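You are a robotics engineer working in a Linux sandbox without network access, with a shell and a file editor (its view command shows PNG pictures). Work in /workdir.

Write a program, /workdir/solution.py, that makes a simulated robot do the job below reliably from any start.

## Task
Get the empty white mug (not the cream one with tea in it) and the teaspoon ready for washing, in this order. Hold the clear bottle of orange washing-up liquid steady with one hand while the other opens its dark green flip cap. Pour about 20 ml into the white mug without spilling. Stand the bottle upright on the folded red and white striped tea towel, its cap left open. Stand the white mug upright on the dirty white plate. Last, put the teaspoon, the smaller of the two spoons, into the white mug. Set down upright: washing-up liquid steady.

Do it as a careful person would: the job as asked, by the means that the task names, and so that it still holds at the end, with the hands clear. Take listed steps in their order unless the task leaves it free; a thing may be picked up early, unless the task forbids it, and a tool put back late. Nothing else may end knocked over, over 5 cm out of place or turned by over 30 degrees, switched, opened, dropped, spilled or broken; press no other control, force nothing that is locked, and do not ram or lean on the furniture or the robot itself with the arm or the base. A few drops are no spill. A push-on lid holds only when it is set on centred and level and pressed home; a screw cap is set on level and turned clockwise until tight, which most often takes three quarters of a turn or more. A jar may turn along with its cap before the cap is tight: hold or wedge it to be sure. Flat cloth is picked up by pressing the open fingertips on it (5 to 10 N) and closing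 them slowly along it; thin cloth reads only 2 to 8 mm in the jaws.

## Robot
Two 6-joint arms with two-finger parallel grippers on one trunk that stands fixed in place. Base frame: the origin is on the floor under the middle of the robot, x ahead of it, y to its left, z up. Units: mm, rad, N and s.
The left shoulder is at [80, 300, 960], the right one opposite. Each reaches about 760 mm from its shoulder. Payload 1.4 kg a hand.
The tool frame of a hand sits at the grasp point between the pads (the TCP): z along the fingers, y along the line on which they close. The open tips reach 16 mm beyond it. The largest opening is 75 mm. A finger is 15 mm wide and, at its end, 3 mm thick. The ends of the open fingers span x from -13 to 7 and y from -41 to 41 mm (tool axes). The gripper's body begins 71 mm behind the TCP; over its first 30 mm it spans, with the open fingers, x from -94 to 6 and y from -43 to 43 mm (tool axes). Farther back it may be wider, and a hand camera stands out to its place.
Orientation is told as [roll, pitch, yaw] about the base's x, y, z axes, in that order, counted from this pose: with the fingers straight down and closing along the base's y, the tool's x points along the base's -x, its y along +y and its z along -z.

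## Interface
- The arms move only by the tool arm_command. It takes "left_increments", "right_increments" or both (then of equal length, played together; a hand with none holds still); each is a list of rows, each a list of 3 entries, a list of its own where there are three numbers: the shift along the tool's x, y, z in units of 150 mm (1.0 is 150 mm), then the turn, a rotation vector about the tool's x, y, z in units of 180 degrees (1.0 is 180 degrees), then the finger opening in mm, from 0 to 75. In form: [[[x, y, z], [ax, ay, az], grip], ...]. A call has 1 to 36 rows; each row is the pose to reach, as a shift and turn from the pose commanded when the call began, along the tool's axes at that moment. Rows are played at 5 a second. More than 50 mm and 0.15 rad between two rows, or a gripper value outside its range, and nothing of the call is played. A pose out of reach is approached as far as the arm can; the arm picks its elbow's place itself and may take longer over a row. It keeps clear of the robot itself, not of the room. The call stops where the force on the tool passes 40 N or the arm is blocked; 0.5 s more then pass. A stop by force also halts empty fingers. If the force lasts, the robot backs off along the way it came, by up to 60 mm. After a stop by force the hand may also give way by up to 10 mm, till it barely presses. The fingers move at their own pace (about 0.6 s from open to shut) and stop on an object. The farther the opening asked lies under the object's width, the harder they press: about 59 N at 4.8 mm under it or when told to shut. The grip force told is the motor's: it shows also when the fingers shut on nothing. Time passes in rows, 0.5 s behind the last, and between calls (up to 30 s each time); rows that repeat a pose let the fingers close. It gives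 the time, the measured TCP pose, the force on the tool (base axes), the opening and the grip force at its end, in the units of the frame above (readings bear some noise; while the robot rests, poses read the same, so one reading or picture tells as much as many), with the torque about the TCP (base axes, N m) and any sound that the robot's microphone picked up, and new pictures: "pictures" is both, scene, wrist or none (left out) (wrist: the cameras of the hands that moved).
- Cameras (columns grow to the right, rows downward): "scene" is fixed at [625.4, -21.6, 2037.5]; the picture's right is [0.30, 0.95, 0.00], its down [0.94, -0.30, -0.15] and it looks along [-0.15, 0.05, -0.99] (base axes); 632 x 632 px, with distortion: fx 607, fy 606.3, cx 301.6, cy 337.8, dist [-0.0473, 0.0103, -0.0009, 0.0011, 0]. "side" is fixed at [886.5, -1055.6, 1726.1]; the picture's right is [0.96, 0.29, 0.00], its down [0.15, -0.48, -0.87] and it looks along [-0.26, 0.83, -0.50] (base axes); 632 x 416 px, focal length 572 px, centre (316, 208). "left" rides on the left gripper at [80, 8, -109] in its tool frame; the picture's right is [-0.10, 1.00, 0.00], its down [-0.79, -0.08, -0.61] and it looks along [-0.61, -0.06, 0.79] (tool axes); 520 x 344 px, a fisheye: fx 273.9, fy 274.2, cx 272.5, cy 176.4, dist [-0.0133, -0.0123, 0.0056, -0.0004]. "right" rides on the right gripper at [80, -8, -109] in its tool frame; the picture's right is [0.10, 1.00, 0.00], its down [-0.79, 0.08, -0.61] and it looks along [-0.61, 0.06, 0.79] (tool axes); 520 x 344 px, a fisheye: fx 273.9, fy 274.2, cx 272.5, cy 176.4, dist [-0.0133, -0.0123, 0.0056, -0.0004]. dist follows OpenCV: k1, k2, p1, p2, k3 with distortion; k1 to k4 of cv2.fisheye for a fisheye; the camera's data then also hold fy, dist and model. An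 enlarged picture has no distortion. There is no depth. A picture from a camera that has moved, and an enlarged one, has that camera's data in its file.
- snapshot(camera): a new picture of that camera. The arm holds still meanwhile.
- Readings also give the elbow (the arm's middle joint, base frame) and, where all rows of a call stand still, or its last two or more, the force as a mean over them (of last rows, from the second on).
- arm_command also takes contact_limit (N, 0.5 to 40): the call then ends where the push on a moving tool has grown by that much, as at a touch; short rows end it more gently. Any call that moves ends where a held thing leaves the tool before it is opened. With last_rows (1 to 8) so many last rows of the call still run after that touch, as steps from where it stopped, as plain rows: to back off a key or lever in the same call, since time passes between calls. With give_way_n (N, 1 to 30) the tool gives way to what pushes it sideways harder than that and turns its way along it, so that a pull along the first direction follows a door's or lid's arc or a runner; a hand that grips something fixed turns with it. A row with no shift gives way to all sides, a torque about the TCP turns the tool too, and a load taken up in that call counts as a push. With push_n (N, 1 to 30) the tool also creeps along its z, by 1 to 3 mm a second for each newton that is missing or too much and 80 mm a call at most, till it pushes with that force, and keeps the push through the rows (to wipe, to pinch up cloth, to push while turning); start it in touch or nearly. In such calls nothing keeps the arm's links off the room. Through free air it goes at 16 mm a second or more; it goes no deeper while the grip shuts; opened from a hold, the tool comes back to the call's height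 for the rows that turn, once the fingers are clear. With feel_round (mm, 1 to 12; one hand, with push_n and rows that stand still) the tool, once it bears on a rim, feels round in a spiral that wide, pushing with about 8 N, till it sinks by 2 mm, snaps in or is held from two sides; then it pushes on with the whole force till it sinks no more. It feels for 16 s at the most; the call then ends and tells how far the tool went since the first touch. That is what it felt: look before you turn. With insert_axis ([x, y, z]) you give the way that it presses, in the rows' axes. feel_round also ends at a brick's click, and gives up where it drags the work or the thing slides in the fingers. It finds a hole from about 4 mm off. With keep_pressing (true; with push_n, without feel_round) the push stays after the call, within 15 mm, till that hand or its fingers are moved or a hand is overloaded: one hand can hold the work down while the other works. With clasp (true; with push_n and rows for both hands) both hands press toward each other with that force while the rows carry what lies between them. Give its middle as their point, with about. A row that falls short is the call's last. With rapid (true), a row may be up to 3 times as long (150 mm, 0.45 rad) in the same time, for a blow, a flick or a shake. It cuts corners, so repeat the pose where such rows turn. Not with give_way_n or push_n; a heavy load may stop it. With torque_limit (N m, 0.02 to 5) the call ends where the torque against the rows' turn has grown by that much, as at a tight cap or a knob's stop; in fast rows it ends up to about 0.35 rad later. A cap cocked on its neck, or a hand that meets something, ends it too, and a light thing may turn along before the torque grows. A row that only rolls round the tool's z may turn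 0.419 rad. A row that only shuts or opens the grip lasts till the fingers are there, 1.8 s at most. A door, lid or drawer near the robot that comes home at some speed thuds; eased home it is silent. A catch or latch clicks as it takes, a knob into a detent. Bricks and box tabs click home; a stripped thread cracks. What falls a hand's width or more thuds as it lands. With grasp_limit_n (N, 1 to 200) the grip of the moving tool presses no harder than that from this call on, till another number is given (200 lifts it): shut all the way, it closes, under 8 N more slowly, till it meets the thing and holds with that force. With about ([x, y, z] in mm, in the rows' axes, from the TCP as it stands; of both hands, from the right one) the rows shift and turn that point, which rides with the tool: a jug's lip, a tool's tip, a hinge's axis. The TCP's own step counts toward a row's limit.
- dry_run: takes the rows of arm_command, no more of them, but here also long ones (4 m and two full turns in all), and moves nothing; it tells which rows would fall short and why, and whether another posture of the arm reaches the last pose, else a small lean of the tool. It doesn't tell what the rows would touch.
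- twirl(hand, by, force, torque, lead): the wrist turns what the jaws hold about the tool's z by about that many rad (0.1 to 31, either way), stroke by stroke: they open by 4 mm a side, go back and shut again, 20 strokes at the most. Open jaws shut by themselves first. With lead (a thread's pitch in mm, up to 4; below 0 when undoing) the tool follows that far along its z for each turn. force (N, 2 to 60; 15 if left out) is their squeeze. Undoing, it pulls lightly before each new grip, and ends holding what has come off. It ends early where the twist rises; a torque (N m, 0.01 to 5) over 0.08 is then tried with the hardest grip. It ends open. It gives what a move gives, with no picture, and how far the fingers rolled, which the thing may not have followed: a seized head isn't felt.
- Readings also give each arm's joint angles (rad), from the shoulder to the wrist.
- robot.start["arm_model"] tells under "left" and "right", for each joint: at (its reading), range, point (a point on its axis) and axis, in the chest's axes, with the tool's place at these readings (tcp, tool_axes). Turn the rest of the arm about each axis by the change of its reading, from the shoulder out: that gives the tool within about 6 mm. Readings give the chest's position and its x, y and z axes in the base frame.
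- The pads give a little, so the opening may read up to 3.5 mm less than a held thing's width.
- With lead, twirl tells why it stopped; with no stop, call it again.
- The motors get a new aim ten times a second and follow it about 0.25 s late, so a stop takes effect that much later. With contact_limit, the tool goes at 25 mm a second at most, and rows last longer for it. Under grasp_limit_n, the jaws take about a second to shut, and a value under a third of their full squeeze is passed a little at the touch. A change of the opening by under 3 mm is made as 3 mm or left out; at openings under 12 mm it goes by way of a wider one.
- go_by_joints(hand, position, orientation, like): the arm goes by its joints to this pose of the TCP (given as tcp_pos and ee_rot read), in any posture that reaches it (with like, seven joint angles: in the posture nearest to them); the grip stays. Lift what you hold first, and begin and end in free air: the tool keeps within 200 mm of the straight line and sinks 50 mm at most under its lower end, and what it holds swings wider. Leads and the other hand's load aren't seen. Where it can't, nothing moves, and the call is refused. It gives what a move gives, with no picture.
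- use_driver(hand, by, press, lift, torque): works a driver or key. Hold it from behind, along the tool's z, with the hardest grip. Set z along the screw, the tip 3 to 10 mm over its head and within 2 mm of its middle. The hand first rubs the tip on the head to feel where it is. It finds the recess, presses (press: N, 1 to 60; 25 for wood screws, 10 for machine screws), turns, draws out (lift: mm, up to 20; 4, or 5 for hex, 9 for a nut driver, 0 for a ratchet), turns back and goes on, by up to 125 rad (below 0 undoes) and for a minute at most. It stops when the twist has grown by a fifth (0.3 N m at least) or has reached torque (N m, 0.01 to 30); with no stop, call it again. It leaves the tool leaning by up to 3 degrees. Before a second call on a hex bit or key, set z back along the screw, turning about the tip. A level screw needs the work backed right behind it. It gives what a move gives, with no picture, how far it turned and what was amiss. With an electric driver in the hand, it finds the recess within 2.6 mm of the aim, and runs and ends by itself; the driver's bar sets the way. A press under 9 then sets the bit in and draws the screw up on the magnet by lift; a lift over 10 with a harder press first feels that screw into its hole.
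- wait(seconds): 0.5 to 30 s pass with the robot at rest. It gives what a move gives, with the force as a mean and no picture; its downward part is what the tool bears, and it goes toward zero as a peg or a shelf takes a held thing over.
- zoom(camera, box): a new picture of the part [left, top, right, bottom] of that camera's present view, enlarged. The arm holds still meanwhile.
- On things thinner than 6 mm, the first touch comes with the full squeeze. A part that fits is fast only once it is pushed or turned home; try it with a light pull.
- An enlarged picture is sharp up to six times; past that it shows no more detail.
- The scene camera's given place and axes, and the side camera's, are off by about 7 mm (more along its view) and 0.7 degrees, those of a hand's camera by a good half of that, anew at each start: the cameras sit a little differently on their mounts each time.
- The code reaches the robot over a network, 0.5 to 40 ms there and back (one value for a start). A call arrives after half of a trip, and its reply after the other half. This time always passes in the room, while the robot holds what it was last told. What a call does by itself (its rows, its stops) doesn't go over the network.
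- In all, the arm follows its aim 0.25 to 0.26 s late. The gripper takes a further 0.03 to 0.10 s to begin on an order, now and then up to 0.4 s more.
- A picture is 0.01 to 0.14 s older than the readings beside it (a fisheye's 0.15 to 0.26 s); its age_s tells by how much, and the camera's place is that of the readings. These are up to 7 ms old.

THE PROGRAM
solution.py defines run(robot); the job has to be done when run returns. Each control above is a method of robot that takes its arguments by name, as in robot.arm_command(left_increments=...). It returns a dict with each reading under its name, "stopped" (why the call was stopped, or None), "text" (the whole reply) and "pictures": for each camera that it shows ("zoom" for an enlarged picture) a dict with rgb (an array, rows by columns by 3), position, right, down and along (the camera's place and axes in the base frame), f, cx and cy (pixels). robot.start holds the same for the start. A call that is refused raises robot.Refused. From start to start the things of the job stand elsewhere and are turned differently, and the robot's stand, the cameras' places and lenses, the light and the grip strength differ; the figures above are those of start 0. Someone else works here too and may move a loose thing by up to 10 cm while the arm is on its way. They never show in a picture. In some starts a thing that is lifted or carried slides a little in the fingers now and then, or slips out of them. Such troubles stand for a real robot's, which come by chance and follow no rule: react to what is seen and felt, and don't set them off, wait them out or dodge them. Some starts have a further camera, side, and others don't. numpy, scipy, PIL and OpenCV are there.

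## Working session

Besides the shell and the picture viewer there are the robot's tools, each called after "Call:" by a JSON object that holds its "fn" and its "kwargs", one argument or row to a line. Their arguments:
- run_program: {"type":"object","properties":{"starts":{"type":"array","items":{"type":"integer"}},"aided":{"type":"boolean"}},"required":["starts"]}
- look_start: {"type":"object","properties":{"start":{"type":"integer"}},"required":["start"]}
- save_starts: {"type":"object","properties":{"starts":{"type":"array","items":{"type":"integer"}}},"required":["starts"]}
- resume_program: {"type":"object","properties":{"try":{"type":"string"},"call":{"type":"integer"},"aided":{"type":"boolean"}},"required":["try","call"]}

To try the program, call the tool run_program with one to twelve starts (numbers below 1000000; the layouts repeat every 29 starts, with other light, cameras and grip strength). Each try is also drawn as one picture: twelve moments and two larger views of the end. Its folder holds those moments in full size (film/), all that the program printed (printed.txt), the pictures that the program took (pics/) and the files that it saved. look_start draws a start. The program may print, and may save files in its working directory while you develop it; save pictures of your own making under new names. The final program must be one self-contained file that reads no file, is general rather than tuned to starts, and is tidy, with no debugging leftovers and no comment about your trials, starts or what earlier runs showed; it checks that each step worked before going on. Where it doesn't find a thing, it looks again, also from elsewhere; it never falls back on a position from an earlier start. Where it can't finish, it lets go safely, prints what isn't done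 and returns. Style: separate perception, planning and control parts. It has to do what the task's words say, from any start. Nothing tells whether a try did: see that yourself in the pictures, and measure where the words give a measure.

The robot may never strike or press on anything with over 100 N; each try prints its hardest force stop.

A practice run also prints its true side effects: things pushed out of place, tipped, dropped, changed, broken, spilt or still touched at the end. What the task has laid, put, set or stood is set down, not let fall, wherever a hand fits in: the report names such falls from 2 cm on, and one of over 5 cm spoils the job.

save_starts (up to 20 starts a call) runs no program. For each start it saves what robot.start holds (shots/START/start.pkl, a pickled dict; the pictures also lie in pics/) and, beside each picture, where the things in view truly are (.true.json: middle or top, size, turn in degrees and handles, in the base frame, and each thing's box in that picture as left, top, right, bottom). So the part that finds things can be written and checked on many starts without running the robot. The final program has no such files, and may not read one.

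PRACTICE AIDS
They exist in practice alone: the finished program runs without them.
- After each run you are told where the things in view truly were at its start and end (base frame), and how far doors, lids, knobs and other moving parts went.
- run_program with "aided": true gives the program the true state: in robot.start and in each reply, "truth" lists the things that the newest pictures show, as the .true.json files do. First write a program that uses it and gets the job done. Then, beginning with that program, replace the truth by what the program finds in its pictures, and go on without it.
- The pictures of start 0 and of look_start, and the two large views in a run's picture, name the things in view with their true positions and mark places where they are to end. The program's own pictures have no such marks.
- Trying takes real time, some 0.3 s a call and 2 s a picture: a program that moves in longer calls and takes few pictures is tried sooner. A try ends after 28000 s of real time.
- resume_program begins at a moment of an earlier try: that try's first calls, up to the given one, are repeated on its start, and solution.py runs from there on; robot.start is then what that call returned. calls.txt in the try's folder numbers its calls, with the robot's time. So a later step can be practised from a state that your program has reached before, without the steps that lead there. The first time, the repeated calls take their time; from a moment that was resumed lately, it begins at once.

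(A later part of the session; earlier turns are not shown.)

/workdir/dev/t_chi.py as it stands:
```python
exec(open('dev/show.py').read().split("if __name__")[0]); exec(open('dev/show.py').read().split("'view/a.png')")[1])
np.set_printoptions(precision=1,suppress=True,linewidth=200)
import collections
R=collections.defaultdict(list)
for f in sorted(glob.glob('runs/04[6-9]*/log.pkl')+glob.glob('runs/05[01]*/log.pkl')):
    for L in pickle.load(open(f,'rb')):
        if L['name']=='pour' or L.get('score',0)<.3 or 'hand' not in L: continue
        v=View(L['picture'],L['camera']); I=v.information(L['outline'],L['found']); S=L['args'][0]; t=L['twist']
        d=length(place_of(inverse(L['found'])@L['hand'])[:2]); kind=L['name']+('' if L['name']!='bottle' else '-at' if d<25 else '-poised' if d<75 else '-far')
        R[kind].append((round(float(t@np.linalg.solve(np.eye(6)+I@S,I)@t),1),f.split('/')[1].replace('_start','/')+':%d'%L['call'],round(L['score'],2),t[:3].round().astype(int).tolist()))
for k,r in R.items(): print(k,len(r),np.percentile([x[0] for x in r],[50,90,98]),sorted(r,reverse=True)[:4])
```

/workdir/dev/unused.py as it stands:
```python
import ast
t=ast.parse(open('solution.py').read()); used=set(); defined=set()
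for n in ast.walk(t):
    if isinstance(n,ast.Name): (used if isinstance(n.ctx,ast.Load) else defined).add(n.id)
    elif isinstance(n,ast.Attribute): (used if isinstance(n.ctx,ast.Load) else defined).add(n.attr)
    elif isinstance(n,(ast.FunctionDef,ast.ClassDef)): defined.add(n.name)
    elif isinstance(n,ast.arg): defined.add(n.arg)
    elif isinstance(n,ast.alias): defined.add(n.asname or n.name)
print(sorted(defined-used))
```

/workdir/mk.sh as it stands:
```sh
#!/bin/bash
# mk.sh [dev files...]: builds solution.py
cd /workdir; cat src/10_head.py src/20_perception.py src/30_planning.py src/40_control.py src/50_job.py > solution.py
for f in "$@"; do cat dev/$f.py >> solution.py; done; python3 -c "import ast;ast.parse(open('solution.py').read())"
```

Call:
{"fn": "run_program", "kwargs": {
  "starts": [93,88,130,133,94,96,98,99]
}}

```text
start 93: the program ran to its end; ended at 310 s after 248 calls; force stops 0; side effects: none; picture: runs/055_start93/film.png
truly, at the start (base frame, mm): washing-up liquid bottle middle [481.0, 16.0, 1007.0], turned -10.0 degrees; flip lid middle [481.0, 15.0, 1118.0], turned to -0.0 degrees (shut 0.0, open 150.0); mug middle [514.0, 175.0, 947.0], turned 33.0 degrees; folded tea towel middle [749.0, -61.0, 908.0], turned 126.0 degrees; side plate middle [468.0, -175.0, 910.0], turned 6.0 degrees; teaspoon middle [492.0, -377.0, 907.0], turned -160.0 degrees; cutlery drawer middle [559.0, 100.0, 754.0], slid to 0.0 (shut 0.0, open 400.0); food cupboard door middle [374.0, -401.0, 503.0], turned to 0.0 degrees (shut 0.0, open 100.0); tumbler middle [550.0, -620.0, 946.0], turned -90.0 degrees; mug middle [690.0, -420.0, 947.0], turned -125.0 degrees; mug middle [730.0, -260.0, 947.0], turned -70.0 degrees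; utensil drawer middle [558.0, 100.0, 600.0], slid to 0.0 (shut 0.0, open 400.0); spoon middle [705.0, 285.0, 909.0], turned -16.0 degrees; fork middle [725.0, 375.0, 911.0], turned 18.0 degrees
truly, at the end (base frame, mm): washing-up liquid bottle middle [740.0, -55.0, 1023.0], turned 20.0 degrees; flip lid middle [731.0, -28.0, 1135.0], turned to 150.0 degrees (shut 0.0, open 150.0); mug middle [485.0, -168.0, 954.0], turned 21.0 degrees; folded tea towel middle [750.0, -61.0, 908.0], turned 126.0 degrees; side plate middle [468.0, -175.0, 910.0], turned 6.0 degrees; teaspoon middle [484.0, -176.0, 973.0], turned -179.0 degrees
truly, parts that move: flip lid turns from 0 (shut) to 150 (open) degrees: -0 at the start, -0 to 150 on the way, 150 at the end; cutlery drawer slides from 0 (shut) to 400 (open) mm: 0 at the start, 0 to 0 on the way, 0 at the end; food cupboard door turns from 0 (shut) to 100 (open) degrees: 0 at the start, 0 to 0 on the way, 0 at the end; utensil drawer slides from 0 (shut) to 400 (open) mm: 0 at the start, 0 to 0 on the way, 0 at the end; kettle lid turns from 0 (shut) to 82 (open) degrees: -0 at the start, -0 to -0 on the way, -0 at the end; kettle switch turns from 0 (shut) to 14 (open) degrees: 0 at the start, 0 to 0 on the way, 0 at the end

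start 88: the program ran to its end; ended at 406 s after 301 calls; force stops 0; side effects: none; picture: runs/055_start88/film.png
truly, at the start (base frame, mm): washing-up liquid bottle middle [552.0, 100.0, 1007.0], turned 33.0 degrees; flip lid middle [553.0, 99.0, 1118.0], turned to -0.0 degrees (shut 0.0, open 150.0); mug middle [584.0, 368.0, 947.0], turned 82.0 degrees; folded tea towel middle [723.0, -13.0, 908.0], turned -165.0 degrees; side plate middle [500.0, -108.0, 910.0], turned 88.0 degrees; teaspoon middle [582.0, -306.0, 907.0], turned -173.0 degrees; cutlery drawer middle [609.0, 150.0, 754.0], slid to 0.0 (shut 0.0, open 400.0); tumbler middle [600.0, -570.0, 946.0], turned -90.0 degrees; food cupboard door middle [424.0, -351.0, 503.0], turned to 0.0 degrees (shut 0.0, open 100.0); utensil drawer middle [608.0, 150.0, 600.0], slid to 0.0 (shut 0.0, open 400.0)
truly, at the end (base frame, mm): washing-up liquid bottle middle [721.0, -12.0, 1023.0], turned 156.0 degrees; flip lid middle [710.0, -37.0, 1135.0], turned to 150.0 degrees (shut 0.0, open 150.0); mug middle [499.0, -83.0, 954.0], turned 76.0 degrees; folded tea towel middle [726.0, -14.0, 908.0], turned -164.0 degrees; side plate middle [500.0, -108.0, 910.0], turned 88.0 degrees; teaspoon middle [514.0, -106.0, 976.0], turned -169.0 degrees
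truly, parts that move: flip lid turns from 0 (shut) to 150 (open) degrees: -0 at the start, -0 to 150 on the way, 150 at the end; cutlery drawer slides from 0 (shut) to 400 (open) mm: 0 at the start, 0 to 0 on the way, 0 at the end; food cupboard door turns from 0 (shut) to 100 (open) degrees: 0 at the start, 0 to 0 on the way, 0 at the end; utensil drawer slides from 0 (shut) to 400 (open) mm: 0 at the start, 0 to 0 on the way, 0 at the end; kettle lid turns from 0 (shut) to 82 (open) degrees: -0 at the start, -0 to -0 on the way, -0 at the end; kettle switch turns from 0 (shut) to 14 (open) degrees: 0 at the start, 0 to 0 on the way, 0 at the end

start 130: the program ran to its end; ended at 308 s after 230 calls; force stops 0; side effects: none; picture: runs/055_start130/film.png
truly, at the start (base frame, mm): washing-up liquid bottle middle [520.0, -44.0, 1007.0], turned -134.0 degrees; flip lid middle [519.0, -43.0, 1118.0], turned to -0.0 degrees (shut 0.0, open 150.0); mug middle [485.0, 294.0, 947.0], turned -163.0 degrees; folded tea towel middle [777.0, -106.0, 908.0], turned -33.0 degrees; side plate middle [530.0, -220.0, 910.0], turned -90.0 degrees; teaspoon middle [467.0, -366.0, 907.0], turned 173.0 degrees; cutlery drawer middle [609.0, 50.0, 754.0], slid to 0.0 (shut 0.0, open 400.0); food cupboard door middle [424.0, -451.0, 503.0], turned to 0.0 degrees (shut 0.0, open 100.0)
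truly, at the end (base frame, mm): washing-up liquid bottle middle [762.0, -107.0, 1023.0], turned -162.0 degrees; flip lid middle [770.0, -134.0, 1136.0], turned to 147.0 degrees (shut 0.0, open 150.0); mug middle [509.0, -223.0, 954.0], turned -173.0 degrees; folded tea towel middle [779.0, -105.0, 908.0], turned -33.0 degrees; side plate middle [530.0, -220.0, 910.0], turned -90.0 degrees; teaspoon middle [541.0, -203.0, 978.0], turned -142.0 degrees
truly, parts that move: flip lid turns from 0 (shut) to 150 (open) degrees: -0 at the start, -0 to 147 on the way, 147 at the end; cutlery drawer slides from 0 (shut) to 400 (open) mm: 0 at the start, 0 to 0 on the way, 0 at the end; food cupboard door turns from 0 (shut) to 100 (open) degrees: 0 at the start, 0 to 0 on the way, 0 at the end; utensil drawer slides from 0 (shut) to 400 (open) mm: 0 at the start, 0 to 0 on the way, 0 at the end; kettle lid turns from 0 (shut) to 82 (open) degrees: -0 at the start, -0 to -0 on the way, -0 at the end; kettle switch turns from 0 (shut) to 14 (open) degrees: 0 at the start, 0 to 0 on the way, 0 at the end

start 133: the program ran to its end; ended at 412 s after 317 calls; force stops 0; side effects: none; picture: runs/055_start133/film.png
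truly, at the start (base frame, mm): washing-up liquid bottle middle [486.0, 53.0, 1007.0], turned 41.0 degrees; flip lid middle [487.0, 52.0, 1118.0], turned to -0.0 degrees (shut 0.0, open 150.0); mug middle [497.0, 259.0, 947.0], turned -37.0 degrees; folded tea towel middle [755.0, -103.0, 908.0], turned -38.0 degrees; side plate middle [480.0, -183.0, 910.0], turned 85.0 degrees; teaspoon middle [573.0, -458.0, 907.0], turned 99.0 degrees; cutlery drawer middle [609.0, 50.0, 754.0], slid to 0.0 (shut 0.0, open 400.0); food cupboard door middle [424.0, -451.0, 503.0], turned to 0.0 degrees (shut 0.0, open 100.0)
truly, at the end (base frame, mm): washing-up liquid bottle middle [750.0, -94.0, 1023.0], turned -146.0 degrees; flip lid middle [766.0, -116.0, 1137.0], turned to 142.9 degrees (shut 0.0, open 150.0); mug middle [494.0, -174.0, 954.0], turned 8.0 degrees; folded tea towel middle [755.0, -103.0, 908.0], turned -38.0 degrees; side plate middle [480.0, -183.0, 910.0], turned 85.0 degrees; teaspoon middle [494.0, -175.0, 975.0], turned -156.0 degrees
truly, parts that move: flip lid turns from 0 (shut) to 150 (open) degrees: -0 at the start, -0 to 142.9 on the way, 142.9 at the end; cutlery drawer slides from 0 (shut) to 400 (open) mm: 0 at the start, 0 to 0 on the way, 0 at the end; food cupboard door turns from 0 (shut) to 100 (open) degrees: 0 at the start, 0 to 0 on the way, 0 at the end; utensil drawer slides from 0 (shut) to 400 (open) mm: 0 at the start, 0 to 0 on the way, 0 at the end; kettle lid turns from 0 (shut) to 82 (open) degrees: -0 at the start, -0 to -0 on the way, -0 at the end; kettle switch turns from 0 (shut) to 14 (open) degrees: 0 at the start, 0 to 0 on the way, 0 at the end

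start 94: the program ran to its end; ended at 360 s after 275 calls; force stops 0; side effects: none; picture: runs/055_start94/film.png
truly, at the start (base frame, mm): washing-up liquid bottle middle [470.0, 174.0, 1007.0], turned -61.0 degrees; flip lid middle [469.0, 173.0, 1118.0], turned to -0.0 degrees (shut 0.0, open 150.0); mug middle [437.0, 323.0, 947.0], turned 106.0 degrees; folded tea towel middle [780.0, 116.0, 908.0], turned 69.0 degrees; side plate middle [530.0, -20.0, 910.0], turned -90.0 degrees; teaspoon middle [497.0, -281.0, 907.0], turned -3.0 degrees; cutlery drawer middle [609.0, 250.0, 754.0], slid to 0.0 (shut 0.0, open 400.0); tumbler middle [600.0, -470.0, 946.0], turned -90.0 degrees; food cupboard door middle [424.0, -251.0, 503.0], turned to 0.0 degrees (shut 0.0, open 100.0); utensil drawer middle [608.0, 250.0, 600.0], slid to 0.0 (shut 0.0, open 400.0); mug middle [740.0, -270.0, 947.0], turned -125.0 degrees
truly, at the end (base frame, mm): washing-up liquid bottle middle [778.0, 116.0, 1023.0], turned 163.0 degrees; flip lid middle [769.0, 89.0, 1135.0], turned to 150.0 degrees (shut 0.0, open 150.0); mug middle [521.0, -3.0, 954.0], turned 105.0 degrees; folded tea towel middle [783.0, 115.0, 908.0], turned 69.0 degrees; side plate middle [530.0, -20.0, 910.0], turned -90.0 degrees; teaspoon middle [529.0, -46.0, 979.0], turned 83.0 degrees; tumbler middle [600.0, -470.0, 946.0], turned -90.0 degrees
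truly, parts that move: flip lid turns from 0 (shut) to 150 (open) degrees: -0 at the start, -0 to 150 on the way, 150 at the end; cutlery drawer slides from 0 (shut) to 400 (open) mm: 0 at the start, 0 to 0 on the way, 0 at the end; food cupboard door turns from 0 (shut) to 100 (open) degrees: 0 at the start, 0 to 0 on the way, 0 at the end; utensil drawer slides from 0 (shut) to 400 (open) mm: 0 at the start, 0 to 0 on the way, 0 at the end; kettle lid turns from 0 (shut) to 82 (open) degrees: -0 at the start, -0 to -0 on the way, -0 at the end; kettle switch turns from 0 (shut) to 14 (open) degrees: 0 at the start, 0 to 0 on the way, 0 at the end

start 96: the program ran to its end; ended at 300 s after 227 calls; force stops 0; side effects: none; picture: runs/055_start96/film.png
truly, at the start (base frame, mm): washing-up liquid bottle middle [500.0, 98.0, 1007.0], turned 26.0 degrees; flip lid middle [501.0, 97.0, 1118.0], turned to -0.0 degrees (shut 0.0, open 150.0); mug middle [531.0, 391.0, 947.0], turned 112.0 degrees; folded tea towel middle [770.0, 70.0, 908.0], turned -90.0 degrees; side plate middle [580.0, -70.0, 910.0], turned -90.0 degrees; teaspoon middle [502.0, -249.0, 907.0], turned 150.0 degrees; cutlery drawer middle [659.0, 200.0, 754.0], slid to 0.0 (shut 0.0, open 400.0); tumbler middle [650.0, -520.0, 946.0], turned -90.0 degrees; food cupboard door middle [474.0, -301.0, 503.0], turned to 0.0 degrees (shut 0.0, open 100.0); utensil drawer middle [658.0, 200.0, 600.0], slid to 0.0 (shut 0.0, open 400.0); mug middle [790.0, -320.0, 947.0], turned -125.0 degrees; spoon middle [805.0, 385.0, 909.0], turned -16.0 degrees
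truly, at the end (base frame, mm): washing-up liquid bottle middle [766.0, 64.0, 1023.0], turned 157.0 degrees; flip lid middle [755.0, 38.0, 1135.0], turned to 150.0 degrees (shut 0.0, open 150.0); mug middle [561.0, -64.0, 954.0], turned 118.0 degrees; folded tea towel middle [771.0, 69.0, 908.0], turned -90.0 degrees; side plate middle [580.0, -70.0, 910.0], turned -90.0 degrees; teaspoon middle [586.0, -65.0, 978.0], turned -107.0 degrees
truly, parts that move: flip lid turns from 0 (shut) to 150 (open) degrees: -0 at the start, -0 to 150 on the way, 150 at the end; cutlery drawer slides from 0 (shut) to 400 (open) mm: 0 at the start, 0 to 0 on the way, 0 at the end; food cupboard door turns from 0 (shut) to 100 (open) degrees: 0 at the start, 0 to 0 on the way, 0 at the end; utensil drawer slides from 0 (shut) to 400 (open) mm: 0 at the start, 0 to 0 on the way, 0 at the end; kettle lid turns from 0 (shut) to 82 (open) degrees: -0 at the start, -0 to -0 on the way, -0 at the end; kettle switch turns from 0 (shut) to 14 (open) degrees: 0 at the start, 0 to 0 on the way, 0 at the end

start 98: the program ran to its end; ended at 311 s after 248 calls; force stops 0; side effects: none; picture: runs/055_start98/film.png
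truly, at the start (base frame, mm): washing-up liquid bottle middle [483.0, 64.0, 1007.0], turned 35.0 degrees; flip lid middle [484.0, 63.0, 1118.0], turned to -0.0 degrees (shut 0.0, open 150.0); mug middle [545.0, 234.0, 947.0], turned 25.0 degrees; folded tea towel middle [770.0, -30.0, 908.0], turned -90.0 degrees; side plate middle [580.0, -170.0, 910.0], turned -90.0 degrees; teaspoon middle [637.0, -349.0, 907.0], turned -158.0 degrees; food cupboard door middle [474.0, -401.0, 503.0], turned to 0.0 degrees (shut 0.0, open 100.0); tumbler middle [650.0, -620.0, 946.0], turned -90.0 degrees; mug middle [790.0, -420.0, 947.0], turned -125.0 degrees; cutlery drawer middle [659.0, 100.0, 754.0], slid to 0.0 (shut 0.0, open 400.0); mug middle [830.0, -260.0, 947.0], turned -70.0 degrees
truly, at the end (base frame, mm): washing-up liquid bottle middle [753.0, -40.0, 1023.0], turned 13.0 degrees; flip lid middle [747.0, -13.0, 1136.0], turned to 144.4 degrees (shut 0.0, open 150.0); mug middle [591.0, -164.0, 954.0], turned 16.0 degrees; folded tea towel middle [772.0, -30.0, 908.0], turned -89.0 degrees; side plate middle [580.0, -170.0, 910.0], turned -90.0 degrees; teaspoon middle [593.0, -170.0, 976.0], turned 177.0 degrees
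truly, parts that move: flip lid turns from 0 (shut) to 150 (open) degrees: -0 at the start, -0 to 144.4 on the way, 144.4 at the end; food cupboard door turns from 0 (shut) to 100 (open) degrees: 0 at the start, 0 to 0 on the way, 0 at the end; cutlery drawer slides from 0 (shut) to 400 (open) mm: 0 at the start, 0 to 0 on the way, 0 at the end; kettle lid turns from 0 (shut) to 82 (open) degrees: -0 at the start, -0 to -0 on the way, -0 at the end; kettle switch turns from 0 (shut) to 14 (open) degrees: 0 at the start, 0 to 0 on the way, 0 at the end; utensil drawer slides from 0 (shut) to 400 (open) mm: 0 at the start, 0 to 0 on the way, 0 at the end

start 99: the program ran to its end; ended at 572 s after 419 calls; force stops 0; side effects: none; picture: runs/055_start99/film.png
truly, at the start (base frame, mm): washing-up liquid bottle middle [494.0, 99.0, 1007.0], turned 15.0 degrees; flip lid middle [494.0, 98.0, 1118.0], turned to -0.0 degrees (shut 0.0, open 150.0); mug middle [622.0, 328.0, 947.0], turned -149.0 degrees; folded tea towel middle [770.0, -30.0, 908.0], turned -90.0 degrees; side plate middle [580.0, -170.0, 910.0], turned -90.0 degrees; teaspoon middle [618.0, -335.0, 907.0], turned 165.0 degrees; cutlery drawer middle [659.0, 100.0, 754.0], slid to 0.0 (shut 0.0, open 400.0); food cupboard door middle [474.0, -401.0, 503.0], turned to 0.0 degrees (shut 0.0, open 100.0); tumbler middle [650.0, -620.0, 946.0], turned -90.0 degrees; mug middle [790.0, -420.0, 947.0], turned -125.0 degrees; mug middle [830.0, -260.0, 947.0], turned -70.0 degrees; utensil drawer middle [658.0, 100.0, 600.0], slid to 0.0 (shut 0.0, open 400.0); spoon middle [805.0, 285.0, 909.0], turned -16.0 degrees
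truly, at the end (base frame, mm): washing-up liquid bottle middle [757.0, -24.0, 1023.0], turned 19.0 degrees; flip lid middle [748.0, 2.0, 1135.0], turned to 149.5 degrees (shut 0.0, open 150.0); mug middle [574.0, -189.0, 954.0], turned -118.0 degrees; folded tea towel middle [772.0, -30.0, 908.0], turned -90.0 degrees; side plate middle [580.0, -170.0, 910.0], turned -90.0 degrees; teaspoon middle [572.0, -192.0, 977.0], turned 46.0 degrees
truly, parts that move: flip lid turns from 0 (shut) to 150 (open) degrees: -0 at the start, -0 to 149.5 on the way, 149.5 at the end; cutlery drawer slides from 0 (shut) to 400 (open) mm: 0 at the start, 0 to 0 on the way, 0 at the end; food cupboard door turns from 0 (shut) to 100 (open) degrees: 0 at the start, 0 to 0 on the way, 0 at the end; utensil drawer slides from 0 (shut) to 400 (open) mm: 0 at the start, 0 to 0 on the way, 0 at the end; kettle lid turns from 0 (shut) to 82 (open) degrees: -0 at the start, -0 to -0 on the way, -0 at the end; kettle switch turns from 0 (shut) to 14 (open) degrees: 0 at the start, 0 to 0 on the way, 0 at the end
[337] TROUBLE the right hand does not see the spoon where it was
Looking again, as the right hand does not see the spoon where it was.
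```

```bash
cd /workdir && export PYTHONPATH=$PYTHONPATH:.:dev; for d in runs/055_*; do echo == $d; grep -E "sight|watch|set |gripped.*bottle|TROUBLE|pinch|lid [0-9]+$|tint" $d/said.txt | cut -c1-130; done; sed -i "s#glob.glob('runs/04\[6-9\]\*/log.pkl')+glob.glob('runs/05\[01\]\*/log.pkl')#sum((glob.glob('runs/%s*/log.pkl'%a) for a in sys.argv[1:]),[])#" dev/t_chi.py; python dev/t_chi.py 055
```

```text
== runs/055_start130
[8 9s] tint 0.09 n29
[30 51s] gripped right bottle  y45 p0 gap 45.4 miss [ 0.2 -1.2  0.4]
[46 64s] set bottle (424,94,900,-89) miss [ 2.8 -2.1  0.7]
[62 91s] pinch 0.0
[65 96s] pinch 28.8
[72 115s] lid 143
[92 131s] watch 0.50 [ 2.2  1.8 -0.1] [-0.5  2.2  3.1]
[101 143s] tint 1.69 n29
[115 154s] set bottle (759,-88,916,-164) miss [ 2.4 -0.6  5.3]
[154 200s] set mug (478,-26,900,-165) miss [-3.6  1.6  1.9]
[194 255s] set mug (518,-197,906,-176) miss [ 0.  -1.1 -0.3]
== runs/055_start133
[8 9s] tint 0.07 n82
[21 40s] sight right bottle 0.40 [ 2.9  0.8 -3. ] [-0.4  0.4 -1.9] sd [6.3 4.9 4.5] chi 1
[29 50s] gripped right bottle NECK y70 p19 gap 33.1 miss [-2.3 -1.9 -0.5]
[45 62s] set bottle (472,64,900,-18) miss [7.4 4.8 4.7]
[66 99s] gripped left bottle NECK y11 p20 gap 32.1 miss [ 0.6  0.3 -0.1]
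[86 114s] set bottle (514,130,900,-109) miss [ 7.3 -3.2  1.9]
[107 148s] gripped right bottle  y86 p0 gap 45.6 miss [ 0.3 -1.8  2.2]
[121 168s] pinch 28.3
[128 186s] lid 132
[149 202s] watch 0.42 [ 1.5 -6.7  5.4] [-1.7  2.6  3.2]
[158 214s] tint 1.61 n82
[174 226s] set bottle (752,-104,916,-152) miss [ 0.3 -2.1 -5.4]
[218 275s] set mug (475,-175,906,0) miss [-2.5 -5.2 12.6]
[251 319s] set spoon (436,-404,900,90) miss [ 2.4  0.6 -3.9]
[283 362s] set spoon (466,-434,900,110) miss [ 2.1 -1.6 -4.3]
== runs/055_start88
[8 9s] tint 0.06 n177
[31 57s] gripped right bottle  y33 p0 gap 45.4 miss [-2.2  1.  -0.5]
[47 69s] set bottle (562,112,900,8) miss [5.  2.7 2.5]
[72 114s] gripped right bottle  y-2 p6 gap 45.8 miss [-0.5 -0.1  1.2]
[94 131s] set bottle (556,88,900,97) miss [1.7 3.1 0.2]
[115 163s] gripped left bottle  y-75 p0 gap 45.8 miss [-0.8  0.4 -0.3]
[120 169s] sight right bottle 0.37 [-1.5  5.1 -5.4] [-0.6  0.1  1.2] sd [6.6 4.3 5.3] chi 2
[131 187s] pinch 28.6
[138 206s] lid 132
[161 223s] watch 0.45 [ 1.6 -0.9 -5.1] [-0.5  1.6  1.6]
[170 235s] tint 0.44 n177
[183 245s] set bottle (734,2,916,152) miss [4.9 0.4 8.8]
[229 306s] set mug (516,-93,906,76) miss [-4.5  2.6  2.7]
[265 355s] set spoon (514,-290,900,170) miss [ 1.8  0.2 -3.4]
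== runs/055_start93
[8 9s] tint 0.08 n187
[33 56s] gripped left bottle  y-9 p0 gap 45.8 miss [-0.1 -0.7  0.4]
[52 71s] set bottle (424,4,900,-79) miss [2.8 0.2 0.4]
[56 76s] sight right bottle 0.34 [ 1.4  6.2 -6.7] [-0.4  1.6 -1.1] sd [5.9 4.7 4.7] chi 3
[67 95s] pinch 28.9
[74 114s] lid 132
[94 131s] set bottle (490,22,900,1) miss [ 5.2 -2.7  2. ]
[116 166s] gripped right bottle  y0 p0 gap 45.6 miss [0.1 0.3 0.8]
[143 186s] watch 0.49 [-2.3 -0.8 -3.7] [3.5 4.7 0.6]
[152 198s] tint 1.66 n187
[173 216s] set bottle (745,-58,916,20) miss [3.7 0.3 1.6]
[212 259s] set mug (471,-176,906,32) miss [3.3 3.3 4.9]
== runs/055_start94
[8 9s] tint 0.08 n124
[34 59s] gripped right bottle NECK y73 p0 gap 33.5 miss [0.9 0.4 0.8]
[53 74s] set bottle (484,196,900,-120) miss [-0.6  5.2 -1.4]
[76 111s] gripped right bottle  y61 p0 gap 45.6 miss [ 0.4 -0.3  0.8]
[95 126s] set bottle (544,160,900,-86) miss [ 3.5  0.8 -3.7]
[109 146s] pinch 28.7
[116 165s] lid 143
[134 180s] set bottle (550,148,900,-165) miss [ 5.4  2.2 -1.6]
[158 219s] gripped left bottle  y15 p0 gap 45.6 miss [-0.9 -1.3 -0.2]
[175 230s] watch 0.55 [-4.6  0.5 -2.4] [ 2.3 -1.5 -1.9]
[184 242s] tint 1.49 n123
[199 253s] set bottle (784,126,916,164) miss [ 6.9 -3.9  5.2]
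[236 295s] set mug (543,-13,906,104) miss [-0.9  5.   3.3]
== runs/055_start96
[10 11s] tint 0.08 n181
[31 48s] gripped left bottle NECK y-64 p20 gap 33.0 miss [0.1 0.6 0.3]
[49 62s] set bottle (580,76,900,108) miss [5.1 1.9 0.4]
[71 95s] gripped left bottle  y-64 p0 gap 46.0 miss [1.4 0.4 0.3]
[87 121s] pinch 33.0
[94 136s] pinch 28.6
[101 155s] lid 143
[123 172s] watch 0.51 [-2.1 -0.   4.8] [0.9 4.7 3.3]
[132 184s] tint 1.50 n181
[147 195s] set bottle (755,52,916,152) miss [3.  1.4 0.4]
[188 238s] set mug (564,-87,906,112) miss [-2.2  2.5  5. ]
== runs/055_start98
[8 9s] tint 0.05 n174
[29 47s] gripped right bottle  y35 p0 gap 45.5 miss [2.3 0.6 1.2]
[45 59s] set bottle (496,64,900,73) miss [ 1.1  2.2 -1.4]
[59 80s] pinch 28.8
[66 98s] lid 132
[84 112s] watch 0.50 [1.3 0.1 5.9] [ 0.8  0.8 -0.2]
[95 125s] tint 0.52 n174
[115 140s] set bottle (743,-34,916,20) miss [ 3.7 -1.2 -0.2]
[147 176s] set mug (496,10,900,20) miss [-0.7 -2.2  2.9]
[183 220s] set mug (572,-164,906,16) miss [-5.  -2.1 -2. ]
[214 261s] set spoon (502,-344,900,123) miss [ 2.4 -1.1 -3.3]
== runs/055_start99
[8 9s] tint 0.08 n209
[31 54s] gripped left bottle  y15 p0 gap 45.5 miss [ 0.2 -0.4  0.4]
[43 67s] set bottle (538,64,900,10) miss [ 1.  -2.8  0.9]
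[67 112s] gripped right bottle  y10 p0 gap 45.5 miss [-2.1  0.2  0.5]
[89 130s] set bottle (544,136,900,95) miss [ 5.7  1.1 -1. ]
[104 153s] pinch 28.8
[111 169s] lid 132
[129 185s] set bottle (556,148,900,14) miss [-1.   2.2  0.5]
[151 218s] gripped left bottle  y16 p0 gap 45.5 miss [-1.2 -0.7  0.5]
[176 236s] watch 0.60 [-4.7 -0.   4.1] [-0.1  0.7  0.5]
[185 248s] tint 0.51 n209
[200 260s] set bottle (526,202,900,21) miss [ 1.7 -2.1 -0.2]
[223 302s] gripped right bottle  y20 p0 gap 45.5 miss [1.5 0.2 0.1]
[246 319s] set bottle (764,-31,916,20) miss [ 3.3 -0.8 -3.2]
[284 367s] set mug (520,10,900,-119) miss [-4.1 -5.4  3.5]
[322 412s] set mug (591,-172,906,-120) miss [ 1.4 -5.5  0.6]
[337 432s] TROUBLE the right hand does not see the spoon where it was
[337 432s] sight right spoon 0.18 [  4.3 -16.3  15.1] [-1.9 -0.5  0.8] sd [4.7 4.6 3.7] chi 2
[378 500s] set spoon (496,124,900,-94) miss [4.2 5.5 3. ]
mug 30 [0.8 2.  2.7] [(2.9, '055/93:188', 0.77, [4, -2, 1]), (2.5, '055/133:189', 0.8, [-2, -1, -3]), (2.1, '055/94:214', 0.79, [3, -1, 0]), (2.0, '055/133:12', 0.86, [9, -1, 10])]
plate 10 [2.  4.2 9.1] [(10.3, '055/96:19', 0.8, [20, 32, 29]), (3.5, '055/93:16', 0.85, [-12, -6, -9]), (3.0, '055/94:16', 0.93, [0, 8, 13]), (2.6, '055/133:16', 0.93, [1, 8, 12])]
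bottle-far 27 [1.6 3.9 6.7] [(7.3, '055/93:106', 0.43, [3, -6, -5]), (6.2, '055/93:21', 0.55, [10, -3, 9]), (4.6, '055/133:57', 0.41, [1, -3, 10]), (3.4, '055/93:56', 0.34, [1, 6, -7])]
bottle-poised 15 [1.7 3.8 6.1] [(6.6, '055/98:24', 0.57, [3, -1, 5]), (4.7, '055/88:64', 0.63, [5, -3, 3]), (2.4, '055/88:24', 0.62, [5, 3, 3]), (2.0, '055/94:69', 0.62, [-2, -6, 0])]
bottle-at 15 [0.7 1.4 1.7] [(1.8, '055/94:156', 0.6, [3, 0, 3]), (1.6, '055/94:74', 0.64, [-5, -1, -4]), (1.2, '055/98:28', 0.64, [0, -2, 0]), (1.2, '055/96:69', 0.6, [2, -3, 3])]
cap 24 [0.5 1.2 2.2] [(2.6, '055/133:60', 0.67, [-8, 3, -2]), (1.8, '055/99:96', 0.55, [-5, 2, 1]), (1.2, '055/133:114', 0.51, [-1, 2, -3]), (1.1, '055/94:26', 0.44, [-3, -5, -2])]
spoon 27 [1.1 3.1 3.7] [(3.8, '055/94:248', 0.61, [-14, 2, 1]), (3.6, '055/133:230', 0.74, [-9, 0, -2]), (3.5, '055/88:276', 0.58, [-7, 0, 1]), (2.9, '055/99:358', 0.59, [-6, -6, -2])]
```

```bash
cd /workdir && export PYTHONPATH=$PYTHONPATH:.:dev && ./mk.sh && python dev/unused.py; python -c "import solution" && grep -nE "open\(|pickle|harness|TODO|debug" solution.py; wc -l solution.py; md5sum solution.py
```

```text
['_', '__bool__', '__init__']
1879 solution.py
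c2ac7fdc98fd7b404e220902e85f9ed2  solution.py
```

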